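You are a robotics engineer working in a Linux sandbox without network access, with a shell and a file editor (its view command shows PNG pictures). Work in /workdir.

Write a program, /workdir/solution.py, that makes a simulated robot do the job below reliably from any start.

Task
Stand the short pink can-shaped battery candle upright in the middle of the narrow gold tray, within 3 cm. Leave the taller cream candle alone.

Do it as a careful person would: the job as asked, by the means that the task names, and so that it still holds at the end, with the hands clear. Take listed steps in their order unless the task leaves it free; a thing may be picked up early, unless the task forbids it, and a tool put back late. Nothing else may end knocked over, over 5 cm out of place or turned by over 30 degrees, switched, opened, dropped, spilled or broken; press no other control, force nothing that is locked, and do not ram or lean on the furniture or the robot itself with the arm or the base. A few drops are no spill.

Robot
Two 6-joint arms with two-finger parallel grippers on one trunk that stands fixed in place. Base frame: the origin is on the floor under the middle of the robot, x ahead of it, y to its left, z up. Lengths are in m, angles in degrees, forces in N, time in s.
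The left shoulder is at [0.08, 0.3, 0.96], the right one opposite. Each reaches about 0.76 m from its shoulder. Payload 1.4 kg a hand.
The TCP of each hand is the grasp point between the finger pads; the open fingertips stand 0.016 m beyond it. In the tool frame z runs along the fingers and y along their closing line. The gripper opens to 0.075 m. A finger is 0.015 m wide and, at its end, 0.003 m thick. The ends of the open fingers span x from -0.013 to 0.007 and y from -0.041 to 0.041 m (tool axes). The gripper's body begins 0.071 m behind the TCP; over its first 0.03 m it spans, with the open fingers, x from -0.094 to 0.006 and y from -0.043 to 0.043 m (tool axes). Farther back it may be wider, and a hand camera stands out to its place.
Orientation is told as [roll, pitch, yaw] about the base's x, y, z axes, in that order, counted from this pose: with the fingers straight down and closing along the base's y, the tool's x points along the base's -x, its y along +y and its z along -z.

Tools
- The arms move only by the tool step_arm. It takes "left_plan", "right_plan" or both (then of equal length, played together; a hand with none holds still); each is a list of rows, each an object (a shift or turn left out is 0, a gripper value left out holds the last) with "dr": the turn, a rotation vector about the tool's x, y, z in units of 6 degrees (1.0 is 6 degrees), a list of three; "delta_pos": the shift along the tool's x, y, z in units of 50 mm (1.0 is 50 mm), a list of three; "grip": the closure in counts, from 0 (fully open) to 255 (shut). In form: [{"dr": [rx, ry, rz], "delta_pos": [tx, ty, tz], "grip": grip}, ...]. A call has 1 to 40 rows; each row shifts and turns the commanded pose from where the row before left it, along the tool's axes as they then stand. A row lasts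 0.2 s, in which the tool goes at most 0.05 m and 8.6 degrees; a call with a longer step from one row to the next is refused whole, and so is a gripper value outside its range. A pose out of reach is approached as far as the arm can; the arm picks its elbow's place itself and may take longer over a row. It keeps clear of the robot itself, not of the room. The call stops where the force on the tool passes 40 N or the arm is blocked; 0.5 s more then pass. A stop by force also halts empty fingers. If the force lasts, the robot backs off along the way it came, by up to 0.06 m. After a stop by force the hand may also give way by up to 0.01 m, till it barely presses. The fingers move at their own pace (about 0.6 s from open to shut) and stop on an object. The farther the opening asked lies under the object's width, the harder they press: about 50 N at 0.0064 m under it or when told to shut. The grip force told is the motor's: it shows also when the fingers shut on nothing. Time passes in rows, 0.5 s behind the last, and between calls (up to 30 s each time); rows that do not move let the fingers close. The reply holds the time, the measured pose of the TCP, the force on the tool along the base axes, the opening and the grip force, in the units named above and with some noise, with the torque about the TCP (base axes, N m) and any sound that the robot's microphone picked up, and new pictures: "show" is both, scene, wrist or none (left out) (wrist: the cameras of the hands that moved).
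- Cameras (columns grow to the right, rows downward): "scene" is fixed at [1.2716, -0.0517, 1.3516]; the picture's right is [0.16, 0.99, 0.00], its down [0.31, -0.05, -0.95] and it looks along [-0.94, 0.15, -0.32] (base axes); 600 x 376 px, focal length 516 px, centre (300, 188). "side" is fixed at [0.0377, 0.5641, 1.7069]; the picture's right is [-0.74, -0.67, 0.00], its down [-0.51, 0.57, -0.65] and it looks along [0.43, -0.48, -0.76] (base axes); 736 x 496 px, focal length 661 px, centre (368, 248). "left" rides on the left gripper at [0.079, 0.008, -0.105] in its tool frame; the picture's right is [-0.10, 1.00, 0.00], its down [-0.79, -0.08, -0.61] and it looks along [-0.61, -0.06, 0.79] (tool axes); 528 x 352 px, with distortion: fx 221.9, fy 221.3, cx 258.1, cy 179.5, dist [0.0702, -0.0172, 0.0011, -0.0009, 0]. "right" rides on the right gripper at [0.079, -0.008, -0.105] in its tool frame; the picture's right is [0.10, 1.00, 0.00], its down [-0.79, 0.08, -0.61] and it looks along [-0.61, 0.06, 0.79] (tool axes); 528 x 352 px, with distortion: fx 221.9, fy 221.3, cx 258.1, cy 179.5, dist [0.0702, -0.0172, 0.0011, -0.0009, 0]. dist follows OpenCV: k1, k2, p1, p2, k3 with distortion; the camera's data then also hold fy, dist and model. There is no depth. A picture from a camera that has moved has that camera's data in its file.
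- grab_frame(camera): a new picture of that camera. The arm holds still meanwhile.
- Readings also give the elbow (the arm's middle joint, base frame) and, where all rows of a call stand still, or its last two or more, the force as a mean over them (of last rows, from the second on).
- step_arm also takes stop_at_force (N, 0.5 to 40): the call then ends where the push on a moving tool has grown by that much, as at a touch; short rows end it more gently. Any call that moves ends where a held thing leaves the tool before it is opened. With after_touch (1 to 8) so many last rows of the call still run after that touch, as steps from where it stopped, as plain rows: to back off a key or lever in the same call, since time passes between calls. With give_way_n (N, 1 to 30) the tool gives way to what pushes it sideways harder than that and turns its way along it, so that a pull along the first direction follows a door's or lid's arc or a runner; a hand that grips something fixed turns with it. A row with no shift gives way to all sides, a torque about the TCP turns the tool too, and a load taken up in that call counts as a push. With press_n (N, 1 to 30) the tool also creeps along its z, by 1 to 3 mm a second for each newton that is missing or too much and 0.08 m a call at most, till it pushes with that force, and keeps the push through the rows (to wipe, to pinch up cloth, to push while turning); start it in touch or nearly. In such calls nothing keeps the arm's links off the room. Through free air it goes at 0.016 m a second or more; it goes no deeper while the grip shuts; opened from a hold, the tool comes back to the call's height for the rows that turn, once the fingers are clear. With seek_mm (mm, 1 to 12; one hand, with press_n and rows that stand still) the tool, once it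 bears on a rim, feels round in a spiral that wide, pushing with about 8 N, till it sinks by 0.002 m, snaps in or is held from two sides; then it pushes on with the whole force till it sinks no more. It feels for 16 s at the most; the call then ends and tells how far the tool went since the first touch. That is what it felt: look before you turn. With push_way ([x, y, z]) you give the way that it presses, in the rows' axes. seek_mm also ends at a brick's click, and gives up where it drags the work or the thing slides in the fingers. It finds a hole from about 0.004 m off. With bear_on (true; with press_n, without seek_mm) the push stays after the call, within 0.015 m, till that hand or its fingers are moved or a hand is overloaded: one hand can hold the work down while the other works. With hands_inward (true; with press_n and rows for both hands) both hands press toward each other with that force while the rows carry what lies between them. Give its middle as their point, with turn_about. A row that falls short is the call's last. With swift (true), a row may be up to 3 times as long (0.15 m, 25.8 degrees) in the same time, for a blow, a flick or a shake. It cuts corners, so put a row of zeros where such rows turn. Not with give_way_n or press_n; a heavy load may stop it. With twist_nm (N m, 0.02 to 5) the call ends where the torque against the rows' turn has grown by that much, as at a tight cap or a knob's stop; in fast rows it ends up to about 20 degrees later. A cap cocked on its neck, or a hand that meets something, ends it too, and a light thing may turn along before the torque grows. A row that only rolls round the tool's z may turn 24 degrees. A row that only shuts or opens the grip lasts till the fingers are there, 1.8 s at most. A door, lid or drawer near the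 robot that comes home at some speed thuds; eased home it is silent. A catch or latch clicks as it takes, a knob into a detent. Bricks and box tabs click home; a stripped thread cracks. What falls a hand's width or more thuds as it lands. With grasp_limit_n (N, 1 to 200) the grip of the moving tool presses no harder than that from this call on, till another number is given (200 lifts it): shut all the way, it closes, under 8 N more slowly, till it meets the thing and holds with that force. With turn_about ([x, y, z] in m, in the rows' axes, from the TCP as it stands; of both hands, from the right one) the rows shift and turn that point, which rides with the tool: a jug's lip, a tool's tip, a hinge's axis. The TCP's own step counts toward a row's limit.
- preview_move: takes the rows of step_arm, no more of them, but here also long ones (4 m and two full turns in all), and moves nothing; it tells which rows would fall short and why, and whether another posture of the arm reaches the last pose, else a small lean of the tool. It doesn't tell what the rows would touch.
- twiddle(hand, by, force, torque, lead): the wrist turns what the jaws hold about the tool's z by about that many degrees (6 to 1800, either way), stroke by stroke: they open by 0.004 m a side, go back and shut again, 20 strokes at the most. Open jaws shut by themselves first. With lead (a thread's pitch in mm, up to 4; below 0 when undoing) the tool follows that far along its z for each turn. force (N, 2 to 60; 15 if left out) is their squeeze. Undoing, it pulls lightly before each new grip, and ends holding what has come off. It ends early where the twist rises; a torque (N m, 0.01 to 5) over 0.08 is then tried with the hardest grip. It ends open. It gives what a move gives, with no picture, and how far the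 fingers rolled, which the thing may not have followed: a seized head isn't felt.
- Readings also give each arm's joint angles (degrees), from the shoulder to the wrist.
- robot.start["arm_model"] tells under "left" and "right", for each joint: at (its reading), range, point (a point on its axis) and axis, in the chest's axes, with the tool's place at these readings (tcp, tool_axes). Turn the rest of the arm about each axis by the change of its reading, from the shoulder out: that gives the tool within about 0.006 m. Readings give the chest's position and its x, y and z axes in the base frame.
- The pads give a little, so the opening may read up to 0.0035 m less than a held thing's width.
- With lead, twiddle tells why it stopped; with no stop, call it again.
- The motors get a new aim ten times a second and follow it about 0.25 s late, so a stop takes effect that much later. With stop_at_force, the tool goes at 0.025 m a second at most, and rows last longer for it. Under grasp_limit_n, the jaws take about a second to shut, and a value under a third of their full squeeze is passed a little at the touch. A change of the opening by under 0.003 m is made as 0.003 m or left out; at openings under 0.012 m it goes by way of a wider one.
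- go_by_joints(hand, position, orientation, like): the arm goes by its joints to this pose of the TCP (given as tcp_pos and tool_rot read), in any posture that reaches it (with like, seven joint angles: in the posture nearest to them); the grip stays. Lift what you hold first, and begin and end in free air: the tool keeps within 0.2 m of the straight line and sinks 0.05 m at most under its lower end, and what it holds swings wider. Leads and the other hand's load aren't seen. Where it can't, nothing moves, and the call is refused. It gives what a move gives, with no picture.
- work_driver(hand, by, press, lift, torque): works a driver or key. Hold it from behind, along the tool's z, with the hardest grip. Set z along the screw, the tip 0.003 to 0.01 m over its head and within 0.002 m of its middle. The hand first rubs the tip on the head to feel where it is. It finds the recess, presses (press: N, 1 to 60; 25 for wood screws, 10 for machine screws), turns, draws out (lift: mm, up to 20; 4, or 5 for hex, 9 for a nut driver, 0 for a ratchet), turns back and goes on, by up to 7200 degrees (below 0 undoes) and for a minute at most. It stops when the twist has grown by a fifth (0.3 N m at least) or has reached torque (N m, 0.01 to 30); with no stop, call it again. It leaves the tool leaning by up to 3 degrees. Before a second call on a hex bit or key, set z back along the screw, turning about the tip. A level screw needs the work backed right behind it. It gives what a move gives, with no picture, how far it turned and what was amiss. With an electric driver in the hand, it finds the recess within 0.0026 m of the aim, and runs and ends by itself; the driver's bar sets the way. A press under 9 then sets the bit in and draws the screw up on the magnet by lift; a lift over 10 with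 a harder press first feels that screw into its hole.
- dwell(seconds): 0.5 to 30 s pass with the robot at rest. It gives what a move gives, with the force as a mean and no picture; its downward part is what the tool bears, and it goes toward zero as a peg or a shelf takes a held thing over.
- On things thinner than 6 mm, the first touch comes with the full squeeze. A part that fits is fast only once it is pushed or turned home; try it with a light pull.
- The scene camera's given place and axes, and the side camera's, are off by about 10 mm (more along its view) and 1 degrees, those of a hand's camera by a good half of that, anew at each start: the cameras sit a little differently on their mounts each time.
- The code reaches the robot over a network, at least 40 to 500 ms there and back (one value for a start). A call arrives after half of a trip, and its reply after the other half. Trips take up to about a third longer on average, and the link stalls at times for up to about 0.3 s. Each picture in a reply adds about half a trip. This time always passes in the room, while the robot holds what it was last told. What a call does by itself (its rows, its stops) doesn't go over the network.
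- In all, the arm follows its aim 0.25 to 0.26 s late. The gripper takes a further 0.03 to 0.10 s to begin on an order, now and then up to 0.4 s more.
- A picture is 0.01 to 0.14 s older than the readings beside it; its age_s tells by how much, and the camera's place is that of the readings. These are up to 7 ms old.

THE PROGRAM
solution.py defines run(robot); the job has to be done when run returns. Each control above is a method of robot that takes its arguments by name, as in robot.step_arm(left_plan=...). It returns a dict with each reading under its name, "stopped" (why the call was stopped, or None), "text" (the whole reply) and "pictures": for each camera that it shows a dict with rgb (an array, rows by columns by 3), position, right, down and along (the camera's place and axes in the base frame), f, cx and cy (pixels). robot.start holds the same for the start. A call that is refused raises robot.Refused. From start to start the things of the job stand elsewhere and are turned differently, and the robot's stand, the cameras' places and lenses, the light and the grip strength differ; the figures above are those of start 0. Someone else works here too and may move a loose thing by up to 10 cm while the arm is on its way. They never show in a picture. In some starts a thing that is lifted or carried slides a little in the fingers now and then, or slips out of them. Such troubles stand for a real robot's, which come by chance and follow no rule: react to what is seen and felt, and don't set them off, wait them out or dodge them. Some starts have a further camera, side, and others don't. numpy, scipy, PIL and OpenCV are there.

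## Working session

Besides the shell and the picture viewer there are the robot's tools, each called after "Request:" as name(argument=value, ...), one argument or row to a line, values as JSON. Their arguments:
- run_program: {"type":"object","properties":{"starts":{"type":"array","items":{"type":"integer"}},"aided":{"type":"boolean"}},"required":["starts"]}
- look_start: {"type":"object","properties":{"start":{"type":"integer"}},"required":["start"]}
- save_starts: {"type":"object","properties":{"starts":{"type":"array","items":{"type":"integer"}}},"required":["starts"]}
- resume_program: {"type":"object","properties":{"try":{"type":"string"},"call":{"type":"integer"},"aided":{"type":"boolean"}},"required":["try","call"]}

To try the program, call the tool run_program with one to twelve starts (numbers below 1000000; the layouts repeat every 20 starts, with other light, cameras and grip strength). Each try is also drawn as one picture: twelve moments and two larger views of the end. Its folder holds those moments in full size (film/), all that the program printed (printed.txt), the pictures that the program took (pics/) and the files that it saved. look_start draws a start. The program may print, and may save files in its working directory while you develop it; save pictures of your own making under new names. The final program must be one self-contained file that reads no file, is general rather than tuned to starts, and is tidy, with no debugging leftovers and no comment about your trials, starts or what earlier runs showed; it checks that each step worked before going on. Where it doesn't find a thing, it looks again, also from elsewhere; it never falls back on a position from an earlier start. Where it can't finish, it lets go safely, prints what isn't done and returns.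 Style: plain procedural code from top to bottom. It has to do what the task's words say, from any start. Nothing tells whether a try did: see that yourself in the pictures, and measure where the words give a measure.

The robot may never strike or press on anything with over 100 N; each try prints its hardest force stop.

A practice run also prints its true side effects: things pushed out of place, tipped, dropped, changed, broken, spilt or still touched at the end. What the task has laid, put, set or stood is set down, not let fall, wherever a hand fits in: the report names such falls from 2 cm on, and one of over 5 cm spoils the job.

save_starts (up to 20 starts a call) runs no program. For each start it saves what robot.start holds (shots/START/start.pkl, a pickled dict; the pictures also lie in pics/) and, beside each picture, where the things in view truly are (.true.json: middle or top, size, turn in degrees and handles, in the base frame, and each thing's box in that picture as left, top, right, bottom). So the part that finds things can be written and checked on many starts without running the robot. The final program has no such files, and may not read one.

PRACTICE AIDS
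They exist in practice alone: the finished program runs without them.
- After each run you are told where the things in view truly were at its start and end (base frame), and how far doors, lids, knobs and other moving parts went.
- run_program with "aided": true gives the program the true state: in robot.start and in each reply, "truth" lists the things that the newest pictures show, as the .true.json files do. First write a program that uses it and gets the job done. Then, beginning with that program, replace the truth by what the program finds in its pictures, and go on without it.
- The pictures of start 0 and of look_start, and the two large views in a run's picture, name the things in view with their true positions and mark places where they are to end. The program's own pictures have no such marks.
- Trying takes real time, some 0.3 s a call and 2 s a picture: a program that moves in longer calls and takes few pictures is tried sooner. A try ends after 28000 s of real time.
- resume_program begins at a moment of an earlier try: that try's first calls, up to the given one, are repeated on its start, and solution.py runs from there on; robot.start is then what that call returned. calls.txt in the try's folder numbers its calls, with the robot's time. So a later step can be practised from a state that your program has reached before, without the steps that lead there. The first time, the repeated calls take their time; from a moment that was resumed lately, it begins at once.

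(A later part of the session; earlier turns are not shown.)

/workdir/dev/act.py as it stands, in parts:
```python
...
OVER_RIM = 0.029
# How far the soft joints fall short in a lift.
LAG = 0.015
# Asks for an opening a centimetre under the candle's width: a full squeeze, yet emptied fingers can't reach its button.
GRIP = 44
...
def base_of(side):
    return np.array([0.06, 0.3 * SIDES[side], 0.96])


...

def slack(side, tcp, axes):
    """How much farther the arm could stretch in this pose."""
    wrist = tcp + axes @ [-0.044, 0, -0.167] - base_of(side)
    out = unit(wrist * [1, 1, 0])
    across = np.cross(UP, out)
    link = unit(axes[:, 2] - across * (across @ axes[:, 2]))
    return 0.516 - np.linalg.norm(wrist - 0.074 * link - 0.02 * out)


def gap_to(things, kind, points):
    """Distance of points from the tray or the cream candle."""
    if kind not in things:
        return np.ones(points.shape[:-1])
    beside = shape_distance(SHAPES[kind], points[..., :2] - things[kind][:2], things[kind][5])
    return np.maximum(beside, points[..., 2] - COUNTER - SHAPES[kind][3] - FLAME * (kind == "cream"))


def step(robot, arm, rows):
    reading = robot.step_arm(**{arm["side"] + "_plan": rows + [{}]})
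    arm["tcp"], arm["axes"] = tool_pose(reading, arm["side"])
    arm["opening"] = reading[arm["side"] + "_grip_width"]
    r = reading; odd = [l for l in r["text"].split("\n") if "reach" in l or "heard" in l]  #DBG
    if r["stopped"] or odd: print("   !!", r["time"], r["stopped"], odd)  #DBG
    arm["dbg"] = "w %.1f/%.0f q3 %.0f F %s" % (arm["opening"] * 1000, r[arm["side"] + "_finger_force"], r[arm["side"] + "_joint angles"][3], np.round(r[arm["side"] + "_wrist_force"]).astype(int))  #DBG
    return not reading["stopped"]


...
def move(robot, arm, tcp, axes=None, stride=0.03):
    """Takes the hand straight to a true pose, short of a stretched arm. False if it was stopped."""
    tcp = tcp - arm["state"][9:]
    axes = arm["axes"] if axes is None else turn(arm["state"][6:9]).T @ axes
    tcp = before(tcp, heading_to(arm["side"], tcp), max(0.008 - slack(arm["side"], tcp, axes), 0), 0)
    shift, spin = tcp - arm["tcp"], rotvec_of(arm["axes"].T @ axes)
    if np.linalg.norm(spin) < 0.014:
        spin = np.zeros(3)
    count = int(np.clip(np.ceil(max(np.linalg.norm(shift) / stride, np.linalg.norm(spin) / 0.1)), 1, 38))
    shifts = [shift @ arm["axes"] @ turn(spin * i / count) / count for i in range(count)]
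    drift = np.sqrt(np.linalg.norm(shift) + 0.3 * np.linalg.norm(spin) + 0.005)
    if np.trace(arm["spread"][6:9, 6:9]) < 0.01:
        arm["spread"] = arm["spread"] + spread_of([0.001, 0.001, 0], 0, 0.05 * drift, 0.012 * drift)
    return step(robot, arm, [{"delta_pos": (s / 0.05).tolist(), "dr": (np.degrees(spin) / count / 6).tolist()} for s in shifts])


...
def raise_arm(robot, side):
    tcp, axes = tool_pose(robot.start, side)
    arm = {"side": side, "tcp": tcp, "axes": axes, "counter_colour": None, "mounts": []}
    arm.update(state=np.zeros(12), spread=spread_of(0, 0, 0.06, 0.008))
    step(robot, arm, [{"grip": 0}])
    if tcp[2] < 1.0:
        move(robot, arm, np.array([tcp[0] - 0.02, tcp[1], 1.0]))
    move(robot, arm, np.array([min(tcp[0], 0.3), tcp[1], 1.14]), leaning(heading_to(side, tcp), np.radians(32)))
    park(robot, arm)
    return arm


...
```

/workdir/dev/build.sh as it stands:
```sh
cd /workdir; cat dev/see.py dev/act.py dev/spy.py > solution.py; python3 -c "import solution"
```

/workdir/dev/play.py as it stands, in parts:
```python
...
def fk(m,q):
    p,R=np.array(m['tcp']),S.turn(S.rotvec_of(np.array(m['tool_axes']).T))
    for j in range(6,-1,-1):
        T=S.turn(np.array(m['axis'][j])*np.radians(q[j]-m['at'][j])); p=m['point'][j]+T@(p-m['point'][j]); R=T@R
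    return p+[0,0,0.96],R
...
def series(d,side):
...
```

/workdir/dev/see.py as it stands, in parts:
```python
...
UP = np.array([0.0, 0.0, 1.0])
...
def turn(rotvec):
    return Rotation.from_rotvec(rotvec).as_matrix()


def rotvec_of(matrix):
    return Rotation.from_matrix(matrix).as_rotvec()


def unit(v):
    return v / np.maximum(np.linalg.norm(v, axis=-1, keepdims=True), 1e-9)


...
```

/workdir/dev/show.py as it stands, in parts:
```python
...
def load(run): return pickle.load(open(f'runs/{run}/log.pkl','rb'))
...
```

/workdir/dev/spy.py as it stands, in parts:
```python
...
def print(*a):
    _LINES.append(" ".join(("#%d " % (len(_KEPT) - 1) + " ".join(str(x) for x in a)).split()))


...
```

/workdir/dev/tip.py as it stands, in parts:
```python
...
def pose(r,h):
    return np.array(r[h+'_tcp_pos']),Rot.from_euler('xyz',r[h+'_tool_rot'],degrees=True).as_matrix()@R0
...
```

```bash
cd /workdir && cat dev/play.py dev/brief.py && ls runs | tail -20 && cat runs/014_start110/debug.txt | cut -c1-220 | tail -60
```

```text
import sys,glob,pickle;sys.path.insert(0,'dev')
import numpy as np,see as S
np.set_printoptions(precision=1,suppress=True,linewidth=200)
def fk(m,q):
    p,R=np.array(m['tcp']),S.turn(S.rotvec_of(np.array(m['tool_axes']).T))
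    for j in range(6,-1,-1):
        T=S.turn(np.array(m['axis'][j])*np.radians(q[j]-m['at'][j])); p=m['point'][j]+T@(p-m['point'][j]); R=T@R
    return p+[0,0,0.96],R
def ik(m,p,R,q):
    q=np.array(q,float)
    def err(q):
        a,B=fk(m,q); return np.append(a-p,0.2*S.rotvec_of(B@R.T))
    for _ in range(12):
        e=err(q); J=np.array([(err(q+d)-e)/1e-3 for d in 1e-3*np.eye(7)]).T
        q-=np.clip(np.linalg.lstsq(J,e,rcond=1e-6)[0],-8,8)
        if abs(e).max()<1e-6:break
    return q
def series(d,side):
    st,calls=pickle.load(open(d+'/calls.pkl','rb')); m=st['arm_model'][side]
    p,R=S.tool_pose(st,side); out=[]
    for kw,r in calls:
        rows=kw.get(side+'_plan')
        if not rows: continue
        for row in rows:
            p=p+R@np.array(row.get('delta_pos',[0,0,0]))*0.05; R=R@S.turn(np.radians(np.array(row.get('dr',[0,0,0]))*6.))
        a,B=S.tool_pose(r,side)
        if r['stopped']: p,R=a,B
        q=ik(m,a,B,r[side+'_joint angles']); out.append((q,ik(m,p,R,q),r,p-a))
    return m,out
if __name__=='__main__':
    m,o=series('runs/'+sys.argv[1],sys.argv[2]); k=[0,1,3,4,5,6]
    for (q0,_,_,_),(q,c,r,dp) in zip(o,o[1:]):
        print('%5.1f'%r['time'],'dq',' '.join('%6.1f'%x for x in (q-q0)[k]),'| off',' '.join('%5.2f'%x for x in (c-q)[k]),'| q3 %3.0f'%q[3],dp*1000,'%.0f'%(r[sys.argv[2]+'_grip_width']*1000),r['stopped'] or '')
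import sys,re,glob
# short account of each run: plans, losses, slips, landing
for pat in sys.argv[1:]:
  for d in sorted(glob.glob(f'runs/{pat}*')):
    try: L=open(d+'/debug.txt').read().split('\n')
    except: continue
    print('==',d); g=None; nin=0; last=''
    for i,l in enumerate(L):
        w=l.split()
        if len(w)<2: continue
        if w[1]=='in': nin+=1; last=l; continue
        if nin: print('   in x%d'%nin, last[:60] if last.split()[2]!='5' else ''); nin=0
        if w[1] in('pink','tray','cream'):
            e=[float(x) for x in re.findall(r'-?[\d.]+',l[l.index('['):l.index(']')])]
            if max(map(abs,e))>25: print('  BAD',l[:110])
            continue
        if w[1][:2] in('go','dn'):
            n=float(w[3])
            nxt=L[i+1].split()
            if g and abs(n-g)>5: print('  SLID %.0f->'%g,l[:110])
            elif len(nxt)>1 and nxt[1][:2] not in("go","dn","tr","no"): print('  ',l[:110])
            g=n; continue
        if w[1]=='PLAN': g=None
        print('  ',l[:130] if 'Done' not in l else 'Done')
013_start113
013_start114
013_start115
013_start116
013_start117
013_start118
013_start119
014_start100
014_start110
014_start115
014_start116
014_start124
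014_start127
015_start110
016_start122
016_start130
016_start132
016_start135
016_start144
016_start147
#2 tray [-3.8 1.5] support 2.37 rival 0.00 {2: 1.9, 1: 1.8, 0: 1.8}
#5 pink [-1.6 0. ] support 2.41 rival 0.00 {2: 1.8, 1: 1.8, 0: 2.0}
#8 cream [1.3 1.6] support 1.28 rival 0.42 {2: 1.6, 1: 1.7, 0: 1.1}
#8 PLAN left tray lean 60 cost 1.7 pull 0.03 cream 0.064 [0. 0.]
#9 in 0 [-2.8 -7.1 -6.4] E [ 1.2 3.7 -0.3] m0.99 v1.00 u0.7 est-true [-3.1 -5.5 0.2] w 74.9/0 q3 28 F [-6 5 -6]
#10 in 1 [ 0.9 -2.6 12.5] E [ 2. 4.7 -0.3] m0.92 v1.00 u1.0 est-true [-3.8 -5.6 0.1] w 74.9/0 q3 80 F [ 2 -1 2]
#11 in 2 [ 3.9 1.1 -6.1] E [ 2.4 4. -0.5] m0.95 v1.00 u1.0 est-true [-3.3 -5.8 0.2] w 74.9/0 q3 75 F [-5 4 -2]
#12 in 3 [-2.4 0.4 -3.1] E [ 2.3 3.7 -1. ] m0.98 v1.00 u0.5 est-true [-3.2 -6.1 0.2] w 74.9/0 q3 65 F [-6 4 -2]
#13 in 4 [-0.6 -0.7 0.6] E [ 2.2 3.6 -1.1] m0.93 v1.00 u0.3 est-true [-3.2 -6.3 0.2] w 74.9/0 q3 58 F [-6 4 -1]
#14 in 5 [-1.1 -1. -0.2] E [ 2.1 3.6 -1.3] m0.86 v1.00 u0.6 est-true [-3.3 -6.4 0.2] w 74.9/0 q3 42 F [-7 6 -3]
#16 go grip 66.0 h0.91 foot [-174.2 141.7 12.8] true [-176.4 140.7 14. ] 3 m0.88 v0.25 u0.3 w 70.6/50 q3 31 F [-12 9 -6]
#18 go grip 66.1 h0.87 foot [-142.2 118.1 8.7] true [-142.4 119.7 9. ] 2 m0.92 v0.37 u1.3 w 70.6/49 q3 48 F [ 5 -4 -1]
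#20 go grip 66.0 h0.89 foot [-113.6 91.8 28. ] true [-112.4 95.7 29. ] 1 m0.97 v0.29 u0.5 w 70.6/49 q3 48 F [ 2 -2 -3]
#22 go grip 65.8 h0.92 foot [-95.4 83. 31.9] true [-95.9 82. 33. ] 1 m1.00 v0.25 u1.4 w 70.6/49 q3 47 F [ 2 -1 -2]
#22 !! 53.9 stopped in row 4 (left hand): the held thing left the tool; the commanded pose is now the measured one []
#25 tray [-6.2 0.4] support 1.68 rival 0.00 {2: 1.9, 1: 1.3, 0: 1.6}
#28 no pink 0.08663114104340629
#31 cream [-1.2 -0. ] support 1.75 rival 0.15 {2: 1.5, 1: 1.7, 0: 1.7}
#34 tray [-6. 0.] support 1.89 rival 0.09 {2: 1.9, 1: 1.4, 0: 1.7}
#37 no pink 0.04108994624514415
#40 cream [-0.9 1.5] support 1.59 rival 0.17 {2: 1.6, 1: 1.8, 0: 1.5}
#43 tray [-7.5 1.3] support 1.69 rival 0.00 {2: 1.9, 1: 1.3, 0: 1.6}
#46 no pink 0.07370397384306042
#49 cream [-1.1 1. ] support 1.36 rival 0.58 {2: 1.5, 0: 2.0}
#49 Not done: the standing pink candle or the gold tray can't be found.
```

```bash
cd /workdir && cat > dev/t_dead.py <<'EOF'
import sys,glob;sys.path.insert(0,'dev')
from play import *
np.set_printoptions(precision=2,suppress=True,linewidth=200)
for d in sorted(sum([glob.glob('runs/%s*'%p) for p in sys.argv[1:]],[])):
  for side in ('left','right'):
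    m,o=series(d,side)
    if len(o)<25: continue
    print(d,side,len(o))
    for j in (0,1,3,4,5,6):
        X,Y=[],[]
        for (q0,_,_,_),(q,c,r,dp) in zip(o,o[1:]):
            dq=(q-q0)[j]
            if abs(dq)<0.3 or r['stopped']: continue
            held=0.067<r[side+'_grip_width']<0.0738
            if held and r[side+'_tcp_pos'][2]<1.0: pass
            a1=np.radians(q[1]);a2=np.radians(q[1]+q[3]-13.8);a3=np.radians(q[1]+q[3]+q[4])
            f={1:[np.sin(a1),np.sin(a2),held],3:[np.sin(a2),held],4:[np.sin(a3),held]}.get(j,[])
            X.append([np.sign(dq),1]+f);Y.append((c-q)[j])
        if len(X)<5: continue
        X,Y=np.array(X,float),np.array(Y)
        w=np.ones(len(Y))
        for _ in range(5):
            b=np.linalg.lstsq(X*w[:,None],Y*w,rcond=None)[0]; e=Y-X@b; w=1/np.sqrt(1+(e/0.15)**2)
        print('   j',j,len(Y),b,'mad %.2f max %.2f'%(np.median(abs(e)),abs(e).max()))
EOF
python3 dev/t_dead.py 016; python3 - <<'EOF'
import pickle
st,c=pickle.load(open('/workdir/runs/016_start130/calls.pkl','rb'))
print(st['arm_model']['left'])
EOF
```

```text
runs/016_start122 left 49
   j 0 29 [0.24 0.07] mad 0.20 max 0.88
   j 1 40 [ 0.15  4.09  2.17 -4.41 -1.89] mad 0.27 max 1.79
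   j 3 46 [ 0.33 -1.88  1.4  -0.73] mad 0.34 max 2.78
   j 4 43 [ 0.33 -1.6   2.62 -1.53] mad 0.23 max 1.88
   j 5 20 [-0.09  0.08] mad 0.25 max 1.09
   j 6 21 [-0.    0.22] mad 0.25 max 0.79
runs/016_start122 right 38
   j 0 20 [0.15 0.12] mad 0.12 max 0.66
   j 1 26 [ 0.31  1.56  0.55 -1.61 -1.51] mad 0.30 max 1.51
   j 3 33 [ 0.02 -3.07  2.95  0.52] mad 0.26 max 1.04
   j 4 30 [ 0.18 -0.04  0.2  -1.47] mad 0.21 max 1.30
   j 5 20 [-0.07  0.07] mad 0.16 max 0.69
   j 6 8 [0.11 0.32] mad 0.11 max 0.88
runs/016_start130 left 34
   j 0 20 [ 0.09 -0.03] mad 0.06 max 0.31
   j 1 23 [ 0.71  2.92  0.88 -3.73 -1.18] mad 0.26 max 1.07
   j 3 31 [ 0.33 -2.58  2.73 -0.  ] mad 0.42 max 1.72
   j 4 29 [ 0.39  0.29 -0.32 -1.93] mad 0.26 max 2.10
   j 5 11 [-0.02 -0.08] mad 0.19 max 0.58
   j 6 9 [ 0.05 -0.01] mad 0.05 max 0.60
runs/016_start132 right 49
   j 0 35 [ 0.11 -0.02] mad 0.08 max 0.39
   j 1 37 [ 0.55  0.4   0.19 -0.35 -0.39] mad 0.13 max 1.32
   j 3 40 [ 0.52 -2.08  1.97 -0.9 ] mad 0.28 max 1.41
   j 4 37 [ 0.24  0.12  0.29 -1.84] mad 0.24 max 0.99
   j 5 31 [ 0.11 -0.06] mad 0.14 max 0.48
   j 6 26 [0.11 0.03] mad 0.14 max 0.69
runs/016_start135 left 42
   j 0 28 [ 0.05 -0.15] mad 0.10 max 0.61
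   j 1 29 [ 0.69 -1.72  0.26  2.01 -0.78] mad 0.14 max 1.30
   j 3 37 [ 0.64  1.35 -1.53 -0.37] mad 0.27 max 1.63
   j 4 36 [ 0.42 -3.01  4.39 -1.85] mad 0.33 max 1.56
   j 5 17 [ 0.17 -0.1 ] mad 0.09 max 0.56
   j 6 18 [0.18 0.13] mad 0.06 max 1.09
runs/016_start144 left 37
   j 0 19 [0.28 0.15] mad 0.04 max 0.33
   j 1 26 [ 0.74  0.27 -0.6   0.06 -0.68] mad 0.19 max 1.11
   j 3 31 [ 0.42  0.28 -0.46 -0.15] mad 0.31 max 1.55
   j 4 30 [ 0.29 -0.05 -0.03 -2.11] mad 0.22 max 1.59
   j 5 9 [0.27 0.07] mad 0.10 max 0.26
   j 6 10 [ 0.15 -0.13] mad 0.06 max 0.44
runs/016_start147 left 40
   j 0 28 [ 0.19 -0.12] mad 0.17 max 0.65
   j 1 32 [ 0.56 -0.48 -0.55  0.82 -0.92] mad 0.19 max 1.21
   j 3 33 [ 0.29 -1.91  1.91 -0.25] mad 0.18 max 1.35
   j 4 29 [ 0.29 -1.47  2.22 -1.03] mad 0.10 max 1.03
   j 5 24 [0.11 0.07] mad 0.17 max 0.64
   j 6 23 [0.21 0.22] mad 0.13 max 0.84
{'at': [-0.14, 26.69, 0.0, 93.2, 59.72, 89.63, -0.22], 'range': [[-148.0, 173.0], [-88.0, 118.0], [0.0, 0.0], [2.0, 175.0], [-88.0, 88.0], [2.0, 178.0], [-118.0, 118.0]], 'point': [[0.06, 0.3, -0.0409], [0.08, 0.3, 0.0], [0.08, 0.3, 0.0], [0.1986, 0.3003, 0.2359], [0.4409, 0.3009, 0.1658], [0.4809, 0.301, 0.0921], [0.4416, 0.3007, 0.0565]], 'axis': [[0.0, 0.0, -1.0], [-0.0025, 1.0, 0.0], [0.0, 0.0, 0.0], [-0.0025, 1.0, 0.0], [-0.0025, 1.0, 0.0], [1.0, 0.0025, 0.0068], [-0.0068, 0.0065, 1.0]], 'slides': [False, False, False, False, False, False, False], 'tcp': [0.3985, 0.2999, -0.0748], 'tool_axes': [[-1.0, 0.0014, -0.0068], [0.0015, 1.0, -0.0065], [0.0068, -0.0065, -1.0]]}
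```

```bash
cd /workdir && cat > dev/t_dead2.py <<'EOF'
import sys,glob;sys.path.insert(0,'dev')
from play import *
np.set_printoptions(precision=1,suppress=True,linewidth=200)
for d in sorted(sum([glob.glob('runs/%s*'%p) for p in sys.argv[1:]],[])):
  for side in ('left','right'):
    m,o=series(d,side)
    if len(o)<25: continue
    print(d,side,len(o))
    k=[1,3,4]
    for (q0,c0,r0,dp0),(q,c,r,dp) in zip(o,o[1:]):
        held=0.067<r[side+'_grip_width']<0.0738
        if not held: continue
        print('dq',' '.join('%6.1f'%x for x in (q-q0)[k]),'| dc',' '.join('%6.1f'%x for x in (c-c0)[k]),'| off',' '.join('%5.2f'%x for x in (c-q)[k]),'| q3 %3.0f'%q[3],'zerr %5.1f'%((dp0-dp)[2]*1000),'z %.0f cz %.0f'%(r[side+'_tcp_pos'][2]*1000,(r[side+'_tcp_pos'][2]+dp[2])*1000), np.round(r[side+'_wrist_force']))
EOF
python3 dev/t_dead2.py 016
```

```text
runs/016_start122 left 49
dq    0.6   -1.2    1.0 | dc    0.0   -0.0    0.0 | off  1.05 -1.55  1.12 | q3  48 zerr   0.1 z 990 cz 987 [ 2. -1.  2.]
dq    3.2  -11.5   10.6 | dc    3.7  -14.3   10.6 | off  1.58 -4.38  1.12 | q3  37 zerr -14.2 z 1008 cz 1019 [-7.  7. -5.]
dq   -8.9   16.9   -7.9 | dc  -11.9   20.3  -10.2 | off -1.46 -0.96 -1.24 | q3  54 zerr -14.9 z 1004 cz 1029 [ 6. -6.  1.]
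dq   -8.3   12.6   -7.4 | dc   -8.4   12.8   -7.7 | off -1.53 -0.76 -1.49 | q3  66 zerr   0.1 z 1018 cz 1044 [ 5. -4.  1.]
dq   -2.6    4.1   -1.8 | dc   -2.2    3.5   -1.4 | off -1.17 -1.39 -1.03 | q3  70 zerr   0.4 z 1019 cz 1044 [ 4. -3. -2.]
dq   -0.9    0.7    0.6 | dc   -1.0    1.0    0.8 | off -1.28 -1.18 -0.74 | q3  71 zerr   1.7 z 1021 cz 1044 [ 3. -2. -2.]
dq   -0.8    0.7    0.7 | dc   -0.9    1.0    0.8 | off -1.30 -0.94 -0.69 | q3  72 zerr   1.9 z 1021 cz 1043 [ 0. -1. -2.]
dq   -1.0    1.7    0.1 | dc   -1.1    1.6    0.1 | off -1.42 -1.00 -0.74 | q3  73 zerr  -1.5 z 1018 cz 1041 [ 6. -3. -0.]
dq   -1.4    1.9   -0.5 | dc   -1.2    1.7   -0.5 | off -1.23 -1.23 -0.73 | q3  75 zerr   0.2 z 1019 cz 1042 [ 4. -2. -0.]
dq   -0.9    1.7   -0.8 | dc   -1.1    2.2   -1.7 | off -1.39 -0.69 -1.59 | q3  77 zerr  -0.1 z 1018 cz 1041 [ 6. -2.  0.]
dq   -0.7    1.3   -1.2 | dc   -0.4    0.8   -0.7 | off -1.12 -1.20 -1.11 | q3  78 zerr   0.2 z 1019 cz 1042 [-1. -0. -4.]
dq    0.0    1.2   -1.4 | dc   -0.0    1.9   -1.8 | off -1.18 -0.48 -1.58 | q3  79 zerr   3.4 z 1014 cz 1034 [ 4. -2. -1.]
dq   -0.2    2.2   -2.0 | dc   -0.1    2.0   -1.9 | off -1.15 -0.69 -1.49 | q3  82 zerr  -1.0 z 1005 cz 1025 [ 5. -2.  0.]
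dq    0.1    1.2   -1.1 | dc    0.2    1.0   -1.2 | off -1.03 -0.89 -1.51 | q3  83 zerr  -0.4 z 999 cz 1020 [ 4. -2.  1.]
dq   -0.1    0.6   -1.0 | dc    0.3    0.7   -1.0 | off -0.65 -0.75 -1.54 | q3  83 zerr   4.6 z 999 cz 1015 [ 4. -2.  1.]
dq    0.1    1.1   -1.2 | dc    0.0    1.1   -1.1 | off -0.71 -0.77 -1.46 | q3  85 zerr  -0.5 z 993 cz 1010 [ 4. -1. -0.]
dq   -0.1    0.8   -1.6 | dc   -0.0    1.2   -1.2 | off -0.64 -0.31 -0.98 | q3  85 zerr   5.4 z 994 cz 1005 [ 4. -2.  1.]
runs/016_start122 right 38
dq    0.3   -0.8    0.7 | dc    0.0    0.0   -0.0 | off  0.65 -0.30  0.10 | q3  54 zerr   0.1 z 981 cz 977 [-6. -3.  1.]
dq    4.0  -13.0   10.8 | dc    2.9  -12.5    9.6 | off -0.49  0.25 -1.12 | q3  41 zerr  -9.7 z 1003 cz 1008 [-13.  -5.  -7.]
dq   -3.0    5.7   -0.4 | dc   -4.3    5.6   -0.4 | off -1.78  0.11 -1.14 | q3  46 zerr -12.6 z 997 cz 1015 [8. 4. 1.]
dq   -8.4   12.3   -6.0 | dc   -8.4   12.4   -6.5 | off -1.74  0.28 -1.59 | q3  58 zerr   1.0 z 1009 cz 1026 [7. 3. 1.]
dq   -3.0    4.9   -2.4 | dc   -3.1    5.2   -2.6 | off -1.86  0.64 -1.75 | q3  63 zerr   1.1 z 1009 cz 1025 [6. 3. 1.]
dq   -0.1    2.0   -1.7 | dc   -0.2    2.2   -2.0 | off -2.01  0.82 -1.98 | q3  65 zerr  -0.6 z 1000 cz 1017 [ 4.  2. -0.]
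dq   -0.1    2.3   -2.1 | dc   -0.1    2.0   -1.9 | off -2.03  0.50 -1.74 | q3  68 zerr  -1.7 z 990 cz 1009 [ 5.  3. -0.]
dq   -0.1    1.4   -1.3 | dc   -0.1    1.2   -1.2 | off -2.02  0.40 -1.65 | q3  69 zerr  -0.4 z 985 cz 1004 [8. 6. 1.]
dq   -0.5    1.4   -1.3 | dc   -0.0    1.2   -1.2 | off -1.52  0.22 -1.47 | q3  70 zerr   3.6 z 984 cz 999 [6. 3. 1.]
dq   -0.2    0.8   -1.4 | dc   -0.2    1.5   -1.3 | off -1.55  0.94 -1.37 | q3  71 zerr   4.6 z 983 cz 994 [6. 2. 2.]
runs/016_start130 left 34
dq    0.5   -1.1    0.8 | dc   -0.0    0.0    0.0 | off -0.21  1.10 -0.26 | q3  37 zerr   0.2 z 999 cz 994 [-1.  1. -1.]
dq   -0.5   -3.6    7.6 | dc   -1.5   -4.6    6.1 | off -1.27  0.14 -1.75 | q3  33 zerr -23.5 z 1008 cz 1026 [-8.  7. -5.]
dq   -7.4   12.8   -7.0 | dc   -8.2   12.6   -7.5 | off -2.07 -0.02 -2.21 | q3  46 zerr -11.3 z 1016 cz 1046 [13. -9.  1.]
dq   -2.0    1.3   -0.3 | dc   -2.2    1.7   -0.5 | off -2.31  0.45 -2.36 | q3  47 zerr   0.5 z 1029 cz 1058 [ 6. -3.  1.]
dq   -0.5    0.8   -0.2 | dc   -0.3    0.6   -0.3 | off -2.12  0.19 -2.41 | q3  48 zerr   0.0 z 1029 cz 1058 [ 4. -2.  0.]
dq   -0.0   -1.2    0.7 | dc    0.8   -1.7    1.2 | off -1.29 -0.28 -1.88 | q3  47 zerr   7.0 z 1036 cz 1059 [-2.  1. -3.]
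dq    1.0   -2.0    1.1 | dc    2.0   -2.5    1.5 | off -0.29 -0.77 -1.41 | q3  45 zerr   8.6 z 1037 cz 1051 [-8.  3. -5.]
dq    2.4   -3.0    1.8 | dc    2.4   -2.9    1.7 | off -0.37 -0.71 -1.54 | q3  42 zerr  -0.7 z 1028 cz 1042 [-8.  3. -5.]
dq    0.3   -0.7   -0.2 | dc   -0.0    0.4   -0.9 | off -0.73  0.31 -2.27 | q3  41 zerr   1.2 z 1029 cz 1042 [-9.  1. -4.]
dq    0.2    1.4   -2.3 | dc   -0.1    1.0   -1.6 | off -1.01 -0.13 -1.59 | q3  43 zerr  -4.3 z 1024 cz 1041 [ 3. -1.  0.]
dq   -0.1   -0.3    0.1 | dc   -0.1   -0.3   -0.4 | off -1.01 -0.09 -2.11 | q3  42 zerr  -1.4 z 1027 cz 1046 [11. -4.  2.]
dq    0.2    1.8   -1.4 | dc   -0.4    2.5   -2.2 | off -1.54  0.63 -2.91 | q3  44 zerr  -2.9 z 1016 cz 1038 [ 2. -0.  0.]
dq    0.1    2.0   -1.7 | dc   -0.2    1.6   -1.4 | off -1.83  0.26 -2.55 | q3  46 zerr  -4.8 z 1006 cz 1033 [ 6. -2.  0.]
dq   -0.3    1.3   -1.7 | dc   -0.3    1.6   -1.4 | off -1.82  0.63 -2.22 | q3  47 zerr   3.9 z 1005 cz 1028 [ 9. -2.  1.]
runs/016_start132 right 49
dq    0.1   -0.2    0.3 | dc    0.0   -0.0    0.0 | off  0.69 -0.64  0.78 | q3  98 zerr   0.2 z 995 cz 991 [-6. -1.  0.]
dq   -0.1   -5.2    8.8 | dc   -1.3   -5.5    6.9 | off -0.58 -1.02 -1.10 | q3  93 zerr -20.7 z 1006 cz 1022 [-2.  0. -4.]
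dq   -0.0    0.5   -5.2 | dc    0.5    1.1   -6.0 | off -0.09 -0.46 -1.89 | q3  93 zerr   5.7 z 1018 cz 1029 [ 3.  1. -0.]
dq    5.0   -5.2    0.4 | dc    5.1   -5.7    0.7 | off  0.01 -0.98 -1.57 | q3  88 zerr  -2.0 z 1009 cz 1022 [-5. -4. -3.]
dq    2.3   -6.6    3.9 | dc    2.5   -6.4    3.3 | off  0.21 -0.73 -2.11 | q3  81 zerr   1.9 z 1024 cz 1034 [-0. -1. -2.]
dq    2.2   -2.6    0.1 | dc    2.4   -3.4    0.8 | off  0.38 -1.58 -1.37 | q3  79 zerr  -2.5 z 1020 cz 1033 [-6. -3. -3.]
dq    2.7   -4.4    1.2 | dc    2.7   -4.4    1.5 | off  0.33 -1.59 -1.09 | q3  74 zerr   0.4 z 1022 cz 1035 [-5. -4. -3.]
dq    3.3   -5.7    2.6 | dc    3.2   -5.2    2.0 | off  0.19 -1.08 -1.68 | q3  69 zerr   0.6 z 1023 cz 1035 [-6. -4. -4.]
dq    4.6   -8.8    5.0 | dc    4.7   -9.1    5.7 | off  0.32 -1.45 -1.02 | q3  60 zerr   0.9 z 1025 cz 1036 [-6. -4. -4.]
dq    3.9   -7.6    4.1 | dc    4.1   -8.1    4.4 | off  0.52 -1.91 -0.75 | q3  52 zerr  -0.2 z 1027 cz 1039 [-6. -3. -4.]
dq    4.7   -8.7    4.2 | dc    4.5   -8.4    4.0 | off  0.34 -1.61 -0.99 | q3  44 zerr  -0.4 z 1028 cz 1040 [-5. -4. -4.]
dq    1.1   -1.4   -0.6 | dc    1.4   -1.7   -1.3 | off  0.67 -1.92 -1.68 | q3  42 zerr  -1.2 z 1028 cz 1042 [-6. -4. -3.]
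dq    1.5   -0.8   -0.6 | dc    1.2   -0.5   -0.8 | off  0.46 -1.64 -1.86 | q3  41 zerr  -0.7 z 1020 cz 1034 [-5. -4. -3.]
dq    0.2    2.5   -2.3 | dc   -0.6    2.9   -2.3 | off -0.33 -1.19 -1.82 | q3  44 zerr  -5.4 z 1007 cz 1026 [-4. -3. -3.]
dq   -0.4    1.8   -2.5 | dc   -0.9    2.7   -1.9 | off -0.82 -0.27 -1.23 | q3  46 zerr   3.5 z 1005 cz 1021 [8. 5. 1.]
runs/016_start135 left 42
dq    0.3   -0.8    0.6 | dc    0.0   -0.0   -0.0 | off  0.87 -0.66  0.42 | q3  44 zerr   0.1 z 984 cz 978 [-4.  7.  1.]
dq    2.5  -10.4   10.4 | dc    1.9  -11.1    9.1 | off  0.31 -1.35 -0.83 | q3  33 zerr -13.7 z 1002 cz 1010 [-5.  7. -5.]
dq  -14.6   26.8  -12.9 | dc  -16.7   28.8  -14.7 | off -1.88  0.61 -2.66 | q3  60 zerr -13.2 z 998 cz 1019 [ 5. -5. -1.]
dq   -9.6   13.0   -5.0 | dc   -9.4   12.6   -4.4 | off -1.72  0.29 -2.13 | q3  73 zerr   1.5 z 1012 cz 1031 [ 2. -5. -2.]
dq   -6.7   12.0   -5.0 | dc   -6.1   11.3   -4.8 | off -1.07 -0.45 -1.89 | q3  85 zerr   2.0 z 1001 cz 1018 [ 3. -4.  0.]
dq   -5.2    6.9   -1.6 | dc   -5.4    7.3   -1.7 | off -1.24 -0.05 -2.03 | q3  92 zerr   1.5 z 1000 cz 1017 [ 4. -4. -0.]
dq   -4.7    6.1   -1.5 | dc   -4.7    6.0   -1.3 | off -1.25 -0.15 -1.82 | q3  98 zerr   0.3 z 999 cz 1015 [ 2. -3. -2.]
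dq   -4.6    5.8   -2.0 | dc   -4.6    5.9   -2.1 | off -1.28 -0.11 -1.92 | q3 104 zerr   0.1 z 999 cz 1015 [ 3. -4. -1.]
dq   -3.6    1.4    1.2 | dc   -3.4    1.2    2.3 | off -1.09 -0.39 -0.87 | q3 106 zerr   2.6 z 1012 cz 1025 [ 3. -3. -2.]
dq    0.2   -0.6    3.2 | dc    0.5   -1.5    3.2 | off -0.74 -1.26 -0.90 | q3 105 zerr  -3.4 z 1007 cz 1023 [-2. -0. -4.]
dq   -0.6   -0.2    1.0 | dc   -0.9    0.3    0.6 | off -1.08 -0.77 -1.29 | q3 105 zerr  -0.0 z 1010 cz 1026 [-0. -1. -4.]
dq   -1.0    0.3    0.0 | dc   -0.9    1.0   -0.4 | off -0.94 -0.01 -1.68 | q3 105 zerr   5.3 z 1015 cz 1026 [ 4. -2. -0.]
dq   -0.0    0.7   -0.1 | dc    0.2    0.8   -0.4 | off -0.76  0.04 -1.92 | q3 106 zerr   1.1 z 1010 cz 1021 [ 3. -2.  0.]
dq   -0.0    0.8   -0.7 | dc   -0.2    0.5   -0.4 | off -0.93 -0.27 -1.63 | q3 106 zerr  -2.6 z 1007 cz 1020 [ 3. -2.  0.]
dq   -0.1   -0.0    0.3 | dc   -0.1   -0.4    0.3 | off -0.92 -0.65 -1.64 | q3 106 zerr  -2.6 z 1007 cz 1022 [ 2. -2. -3.]
dq   -0.1   -0.4    0.1 | dc    0.2   -0.9    0.7 | off -0.67 -1.10 -1.07 | q3 106 zerr   0.0 z 1010 cz 1025 [ 2. -1. -2.]
dq    0.0    0.9   -0.7 | dc   -0.3    2.1   -1.8 | off -0.98  0.14 -2.21 | q3 107 zerr   3.6 z 1006 cz 1017 [ 3. -1.  0.]
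dq   -0.1    2.0   -1.7 | dc   -0.2    2.0   -1.8 | off -1.03  0.16 -2.38 | q3 109 zerr  -0.6 z 997 cz 1009 [ 3. -1. -1.]
dq   -0.0    1.0   -1.3 | dc    0.1    1.1   -1.3 | off -0.84  0.29 -2.39 | q3 110 zerr   2.1 z 993 cz 1004 [ 2. -1. -1.]
dq   -0.0    1.3   -1.1 | dc   -0.2    1.4   -1.2 | off -1.03  0.36 -2.48 | q3 111 zerr  -1.0 z 987 cz 999 [ 3. -1. -1.]
dq   -0.0    1.1   -1.5 | dc    0.2    1.0   -1.2 | off -0.86  0.25 -2.14 | q3 112 zerr   1.3 z 984 cz 994 [ 3. -1.  0.]
dq   -0.3    0.8   -1.4 | dc   -0.3    1.4   -1.2 | off -0.80  0.85 -1.90 | q3 113 zerr   5.2 z 984 cz 988 [ 4. -1.  1.]
runs/016_start144 left 37
dq   -0.0    0.0   -0.0 | dc   -0.0    0.0   -0.0 | off  0.71 -0.24  0.16 | q3  48 zerr   0.0 z 996 cz 990 [-7.  4.  0.]
dq    3.0  -10.8   10.7 | dc    2.6  -12.1    9.5 | off  0.32 -1.55 -1.05 | q3  37 zerr -18.1 z 1010 cz 1022 [-7.  4. -4.]
dq  -10.7   20.4  -10.6 | dc  -12.8   22.0  -12.1 | off -1.80  0.02 -2.52 | q3  58 zerr -16.2 z 1008 cz 1035 [ 7. -6.  0.]
dq   -1.6   -0.3    0.4 | dc   -1.7   -0.4    0.7 | off -1.92 -0.05 -2.25 | q3  57 zerr  -1.0 z 1025 cz 1054 [ 6. -5. -0.]
dq   -0.0   -0.5    0.7 | dc    0.3   -0.9    0.8 | off -1.58 -0.45 -2.16 | q3  57 zerr   0.8 z 1027 cz 1055 [ 5. -3. -1.]
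dq    0.1   -2.5    1.9 | dc    1.4   -3.0    2.5 | off -0.25 -0.98 -1.56 | q3  54 zerr  12.3 z 1040 cz 1055 [-6.  2. -5.]
dq    1.5   -0.9    0.6 | dc    1.7   -0.9    0.4 | off -0.03 -0.94 -1.82 | q3  53 zerr   2.0 z 1028 cz 1042 [-6.  2. -4.]
dq    0.7   -1.0    0.1 | dc    0.7   -0.9    0.1 | off -0.04 -0.82 -1.81 | q3  52 zerr   0.8 z 1027 cz 1040 [-2.  1. -0.]
dq    1.9   -3.4    1.9 | dc    1.7   -3.1    1.8 | off -0.23 -0.51 -1.94 | q3  49 zerr  -0.0 z 1026 cz 1039 [-8.  2. -4.]
dq    1.6   -4.5    3.0 | dc    2.4   -6.3    4.6 | off  0.59 -2.31 -0.31 | q3  45 zerr   0.8 z 1034 cz 1046 [-7.  3. -5.]
dq    1.4   -2.6    1.7 | dc    1.1   -2.0    1.0 | off  0.24 -1.65 -1.00 | q3  42 zerr  -1.1 z 1033 cz 1046 [-9.  3. -5.]
dq    0.6   -0.5   -0.7 | dc   -0.3    0.9   -1.5 | off -0.66 -0.28 -1.83 | q3  41 zerr  -2.4 z 1031 cz 1047 [-9.  4. -6.]
dq    0.1    2.6   -1.7 | dc   -0.9    3.5   -2.6 | off -1.69  0.57 -2.75 | q3  44 zerr  -7.9 z 1015 cz 1039 [ 5. -3. -1.]
dq   -0.1    0.7   -1.0 | dc    0.3    0.5   -0.9 | off -1.27  0.41 -2.61 | q3  45 zerr   3.8 z 1014 cz 1034 [ 5. -2.  1.]
dq    0.0    1.4   -1.5 | dc   -0.4    1.8   -1.4 | off -1.64  0.82 -2.56 | q3  46 zerr  -0.7 z 1008 cz 1029 [ 6. -2.  1.]
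dq   -0.9    2.4   -2.5 | dc   -0.6    2.3   -1.7 | off -1.35  0.75 -1.77 | q3  49 zerr   5.2 z 1009 cz 1024 [ 4. -1.  1.]
runs/016_start147 left 40
dq    0.1   -0.1    0.0 | dc   -0.0    0.0   -0.0 | off  0.49 -0.02 -0.08 | q3  68 zerr   0.0 z 977 cz 973 [-6.  3. -0.]
dq    1.2   -8.1    8.5 | dc    1.0   -8.8    7.8 | off  0.22 -0.73 -0.71 | q3  60 zerr  -8.0 z 1001 cz 1005 [-6.  3. -5.]
dq  -11.1   18.5   -8.1 | dc  -12.9   19.4   -8.9 | off -1.63  0.18 -1.52 | q3  78 zerr -11.4 z 994 cz 1009 [ 5. -2. -1.]
dq   -1.7    0.1   -0.1 | dc   -1.6    0.2   -0.1 | off -1.59  0.26 -1.46 | q3  79 zerr   0.9 z 1007 cz 1021 [ 4. -2. -1.]
dq   -4.5    6.2   -1.7 | dc   -4.1    5.8   -1.5 | off -1.19 -0.21 -1.33 | q3  85 zerr   1.0 z 1006 cz 1019 [ 5. -3.  0.]
dq   -3.5    4.3   -0.3 | dc   -3.7    4.6   -0.6 | off -1.42  0.11 -1.63 | q3  89 zerr   0.0 z 1005 cz 1018 [ 5. -2.  0.]
dq   -4.8    5.8   -1.9 | dc   -4.6    5.7   -1.8 | off -1.19  0.04 -1.53 | q3  95 zerr   1.8 z 1007 cz 1018 [ 8. -3.  1.]
dq   -3.7    4.7   -1.0 | dc   -3.8    4.6   -0.9 | off -1.28 -0.01 -1.43 | q3 100 zerr  -0.4 z 1005 cz 1017 [ 3. -2.  0.]
dq   -3.6    3.2    0.3 | dc   -3.5    3.1    0.5 | off -1.12 -0.05 -1.18 | q3 103 zerr   1.7 z 1008 cz 1018 [ 3. -2. -0.]
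dq   -2.7    2.6    0.3 | dc   -2.9    2.8    0.7 | off -1.27  0.18 -0.81 | q3 105 zerr   1.7 z 1008 cz 1017 [ 4. -2. -0.]
dq   -4.0    4.3   -0.2 | dc   -3.9    4.1   -0.5 | off -1.09 -0.06 -1.15 | q3 110 zerr  -0.8 z 1006 cz 1015 [ 4. -2.  0.]
dq   -3.5    2.9   -0.0 | dc   -3.5    3.1   -0.1 | off -1.05  0.19 -1.22 | q3 113 zerr   1.9 z 1008 cz 1016 [ 6. -0.  0.]
dq   -0.6    0.6    0.5 | dc   -0.3    0.2    0.9 | off -0.72 -0.14 -0.77 | q3 113 zerr   0.8 z 1007 cz 1014 [ 2. -1.  0.]
dq   -0.1    1.8   -1.1 | dc   -0.1    1.9   -1.8 | off -0.79 -0.03 -1.41 | q3 115 zerr  -1.0 z 998 cz 1006 [ 6. -2.  1.]
dq    0.1    1.0   -1.9 | dc    0.6    1.3   -1.9 | off -0.26  0.26 -1.42 | q3 116 zerr   4.8 z 995 cz 998 [-0. -1. -0.]
dq   -0.1    2.0   -1.4 | dc   -0.3    1.7   -1.5 | off -0.42 -0.02 -1.49 | q3 118 zerr  -2.8 z 986 cz 991 [ 2.  0. -1.]
dq    0.7    0.2   -1.4 | dc    1.2    0.1   -1.3 | off  0.04 -0.09 -1.37 | q3 118 zerr   2.4 z 983 cz 987 [-0.  2.  1.]
dq   -0.0    0.9   -1.4 | dc   -0.1    1.2   -1.1 | off -0.03  0.21 -1.10 | q3 119 zerr   2.1 z 980 cz 982 [1. 1. 2.]
dq   -0.4    0.7   -1.2 | dc   -0.4    1.5   -1.1 | off -0.05  0.99 -0.96 | q3 120 zerr   5.2 z 981 cz 977 [ 3. -0.  4.]
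```

```bash
cd /workdir && cat > dev/t_dead3.py <<'EOF'
import sys,glob;sys.path.insert(0,'dev')
from play import *
from itertools import product
np.set_printoptions(precision=1,suppress=True,linewidth=200)
D=[];k=[1,3,4]
for d in sorted(sum([glob.glob('runs/%s*'%p) for p in sys.argv[1:]],[])):
  for side in ('left','right'):
    m,o=series(d,side)
    if len(o)<25: continue
    rows=[];n=0
    for (q0,c0,r0,dp0),(q,c,r,dp) in zip(o,o[1:]):
        held=0.067<r[side+'_grip_width']<0.0738
        n=n+1 if held else 0
        J=np.array([(fk(m,q+1e-3*np.eye(7)[j])[0]-fk(m,q)[0])[2]/1e-3 for j in k])*1000
        rows.append([(c-c0)[k],J,(dp0-dp)[2]*1000,n>2,(c-q-c0+q0)[k]])
    # drop the last three held rows (contact)
    for i in range(len(rows)):
        if rows[i][3] and not all(r[3] for r in rows[i:i+4]): rows[i]=rows[i][:3]+[False]+rows[i][4:]
    D.append(rows)
def res(d):
    d=np.array(d);E=[];Q=[]
    for rows in D:
        u=np.zeros(3)
        for dc,J,z,use,do in rows:
            n=np.clip(u+dc,-d,d)
            if use: E.append(z+J@(n-u)); Q.append(do-(n-u))
            u=n
    return np.array(E),np.array(Q)
out=[]
for d in product(np.arange(0,1.3,0.1),np.arange(0,1.1,0.1),np.arange(0,1.0,0.1)):
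    e,Q=res(d); out.append((e.std(),abs(e).max(),np.round(d,1).tolist(),np.round(Q.std(0),2).tolist()))
print(out[0],len(e))
for x in sorted(out)[:8]:print(x)
print(min(x for x in out if x[2][1]==0 and x[2][2]==0))
for j in range(3): print(min(out,key=lambda x:x[3][j]))
EOF
python3 dev/t_dead3.py 016
```

```text
(np.float64(4.589997759432864), np.float64(16.193070687907873), [0.0, 0.0, 0.0], [0.65, 0.68, 0.6]) 78
(np.float64(2.0528134119271217), np.float64(10.753364323318428), [0.9, 0.4, 0.6], [0.28, 0.55, 0.46])
(np.float64(2.052821750414942), np.float64(10.131296759014155), [0.9, 0.4, 0.7], [0.28, 0.55, 0.48])
(np.float64(2.067982473608972), np.float64(9.452045415709001), [1.0, 0.5, 0.7], [0.27, 0.55, 0.48])
(np.float64(2.0755727153198547), np.float64(10.074112980013275), [1.0, 0.5, 0.6], [0.27, 0.55, 0.46])
(np.float64(2.079971303728909), np.float64(8.58563843434991), [1.0, 0.4, 0.6], [0.27, 0.55, 0.46])
(np.float64(2.0818616996536505), np.float64(10.997703740373245), [0.9, 0.5, 0.8], [0.28, 0.55, 0.52])
(np.float64(2.0834572047085405), np.float64(9.509229194709881), [0.9, 0.4, 0.8], [0.28, 0.55, 0.52])
(np.float64(2.093391703391117), np.float64(8.829977851404728), [1.0, 0.5, 0.8], [0.27, 0.55, 0.52])
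(np.float64(2.4913908352398946), np.float64(10.69959741545913), [0.8, 0.0, 0.0], [0.31, 0.68, 0.6])
(np.float64(2.7007598588682886), np.float64(10.498957048540978), [1.0, 0.0, 0.0], [0.27, 0.68, 0.6])
(np.float64(6.0563417128053105), np.float64(22.27906975226146), [0.0, 0.4, 0.0], [0.65, 0.55, 0.6])
(np.float64(4.290794537638155), np.float64(13.623703091002692), [0.0, 0.0, 0.4], [0.65, 0.68, 0.44])
```

```bash
cd /workdir && cp dev/act.py dev/act_v3.py && cp dev/see.py dev/see_v3.py && python3 - <<'EOF'
s=open('dev/act.py').read()
old=s[s.index('def slack('):s.index('def gap_to(')]
new='''def shoulder_to_wrist(side, tcp, axes):
    wrist = tcp + axes @ [-0.044, 0, -0.167] - base_of(side)
    out = unit(wrist * [1, 1, 0])
    across = np.cross(UP, out)
    link = unit(axes[:, 2] - across * (across @ axes[:, 2]))
    return wrist - 0.074 * link - 0.02 * out


def slack(side, tcp, axes):
    """How much farther the arm could stretch in this pose."""
    return STRETCHED - np.linalg.norm(shoulder_to_wrist(side, tcp, axes))


def shoulder_angle(side, tcp, axes):
    wrist = shoulder_to_wrist(side, tcp, axes)
    return np.arcsin(unit(wrist)[2]) + np.arccos(min(np.linalg.norm(wrist) / STRETCHED, 1))


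def past_play(arm, tcp, axes):
    """The pose to ask for in order to get to this one, as friction holds the shoulder back whenever it reverses."""
    side, base = arm["side"], base_of(arm["side"])
    swing = shoulder_angle(side, tcp, axes) - shoulder_angle(side, arm["tcp"], arm["axes"])
    play = np.clip(arm["play"] + 2 * swing, -SHOULDER_PLAY, SHOULDER_PLAY)
    extra = turn((play - arm["play"]) * unit(np.cross(tcp - base, UP)))
    arm["play"] = play
    return base + extra @ (tcp - base), extra @ axes


'''
s=s.replace(old,new)
s=s.replace('''    shift, spin = tcp - arm["tcp"], rotvec_of(arm["axes"].T @ axes)
    if np.linalg.norm(spin) < 0.014:
        spin = np.zeros(3)
''','''    arm["want"] = tcp  #DBG
    tcp, axes = past_play(arm, tcp, axes if np.linalg.norm(rotvec_of(arm["axes"].T @ axes)) > 0.014 else arm["axes"])
    shift, spin = tcp - arm["tcp"], rotvec_of(arm["axes"].T @ axes)
''')
s=s.replace('''# How far the soft joints fall short in a lift.
LAG = 0.015
''','''# How far the soft joints sag under the candle, and how far friction lets the shoulder trail its command (rad).
SAG = 0.013
SHOULDER_PLAY = 0.013
STRETCHED = 0.516
''').replace('+ LAG','+ SAG')
s=s.replace('"axes": axes, "counter_colour": None','"axes": axes, "play": 0, "counter_colour": None')
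s=s.replace('''arm["dbg"] = "w %.1f/%.0f q3 %.0f F %s" % (''','''arm["dbg"] = "ze %.1f w %.1f/%.0f q3 %.0f F %s" % ((arm["tcp"] - arm.get("want", 0))[2] * 1000, ''')
open('dev/act.py','w').write(s)
EOF
sh dev/build.sh; grep -n "LAG" dev/act.py
```

```text
(no output)
```

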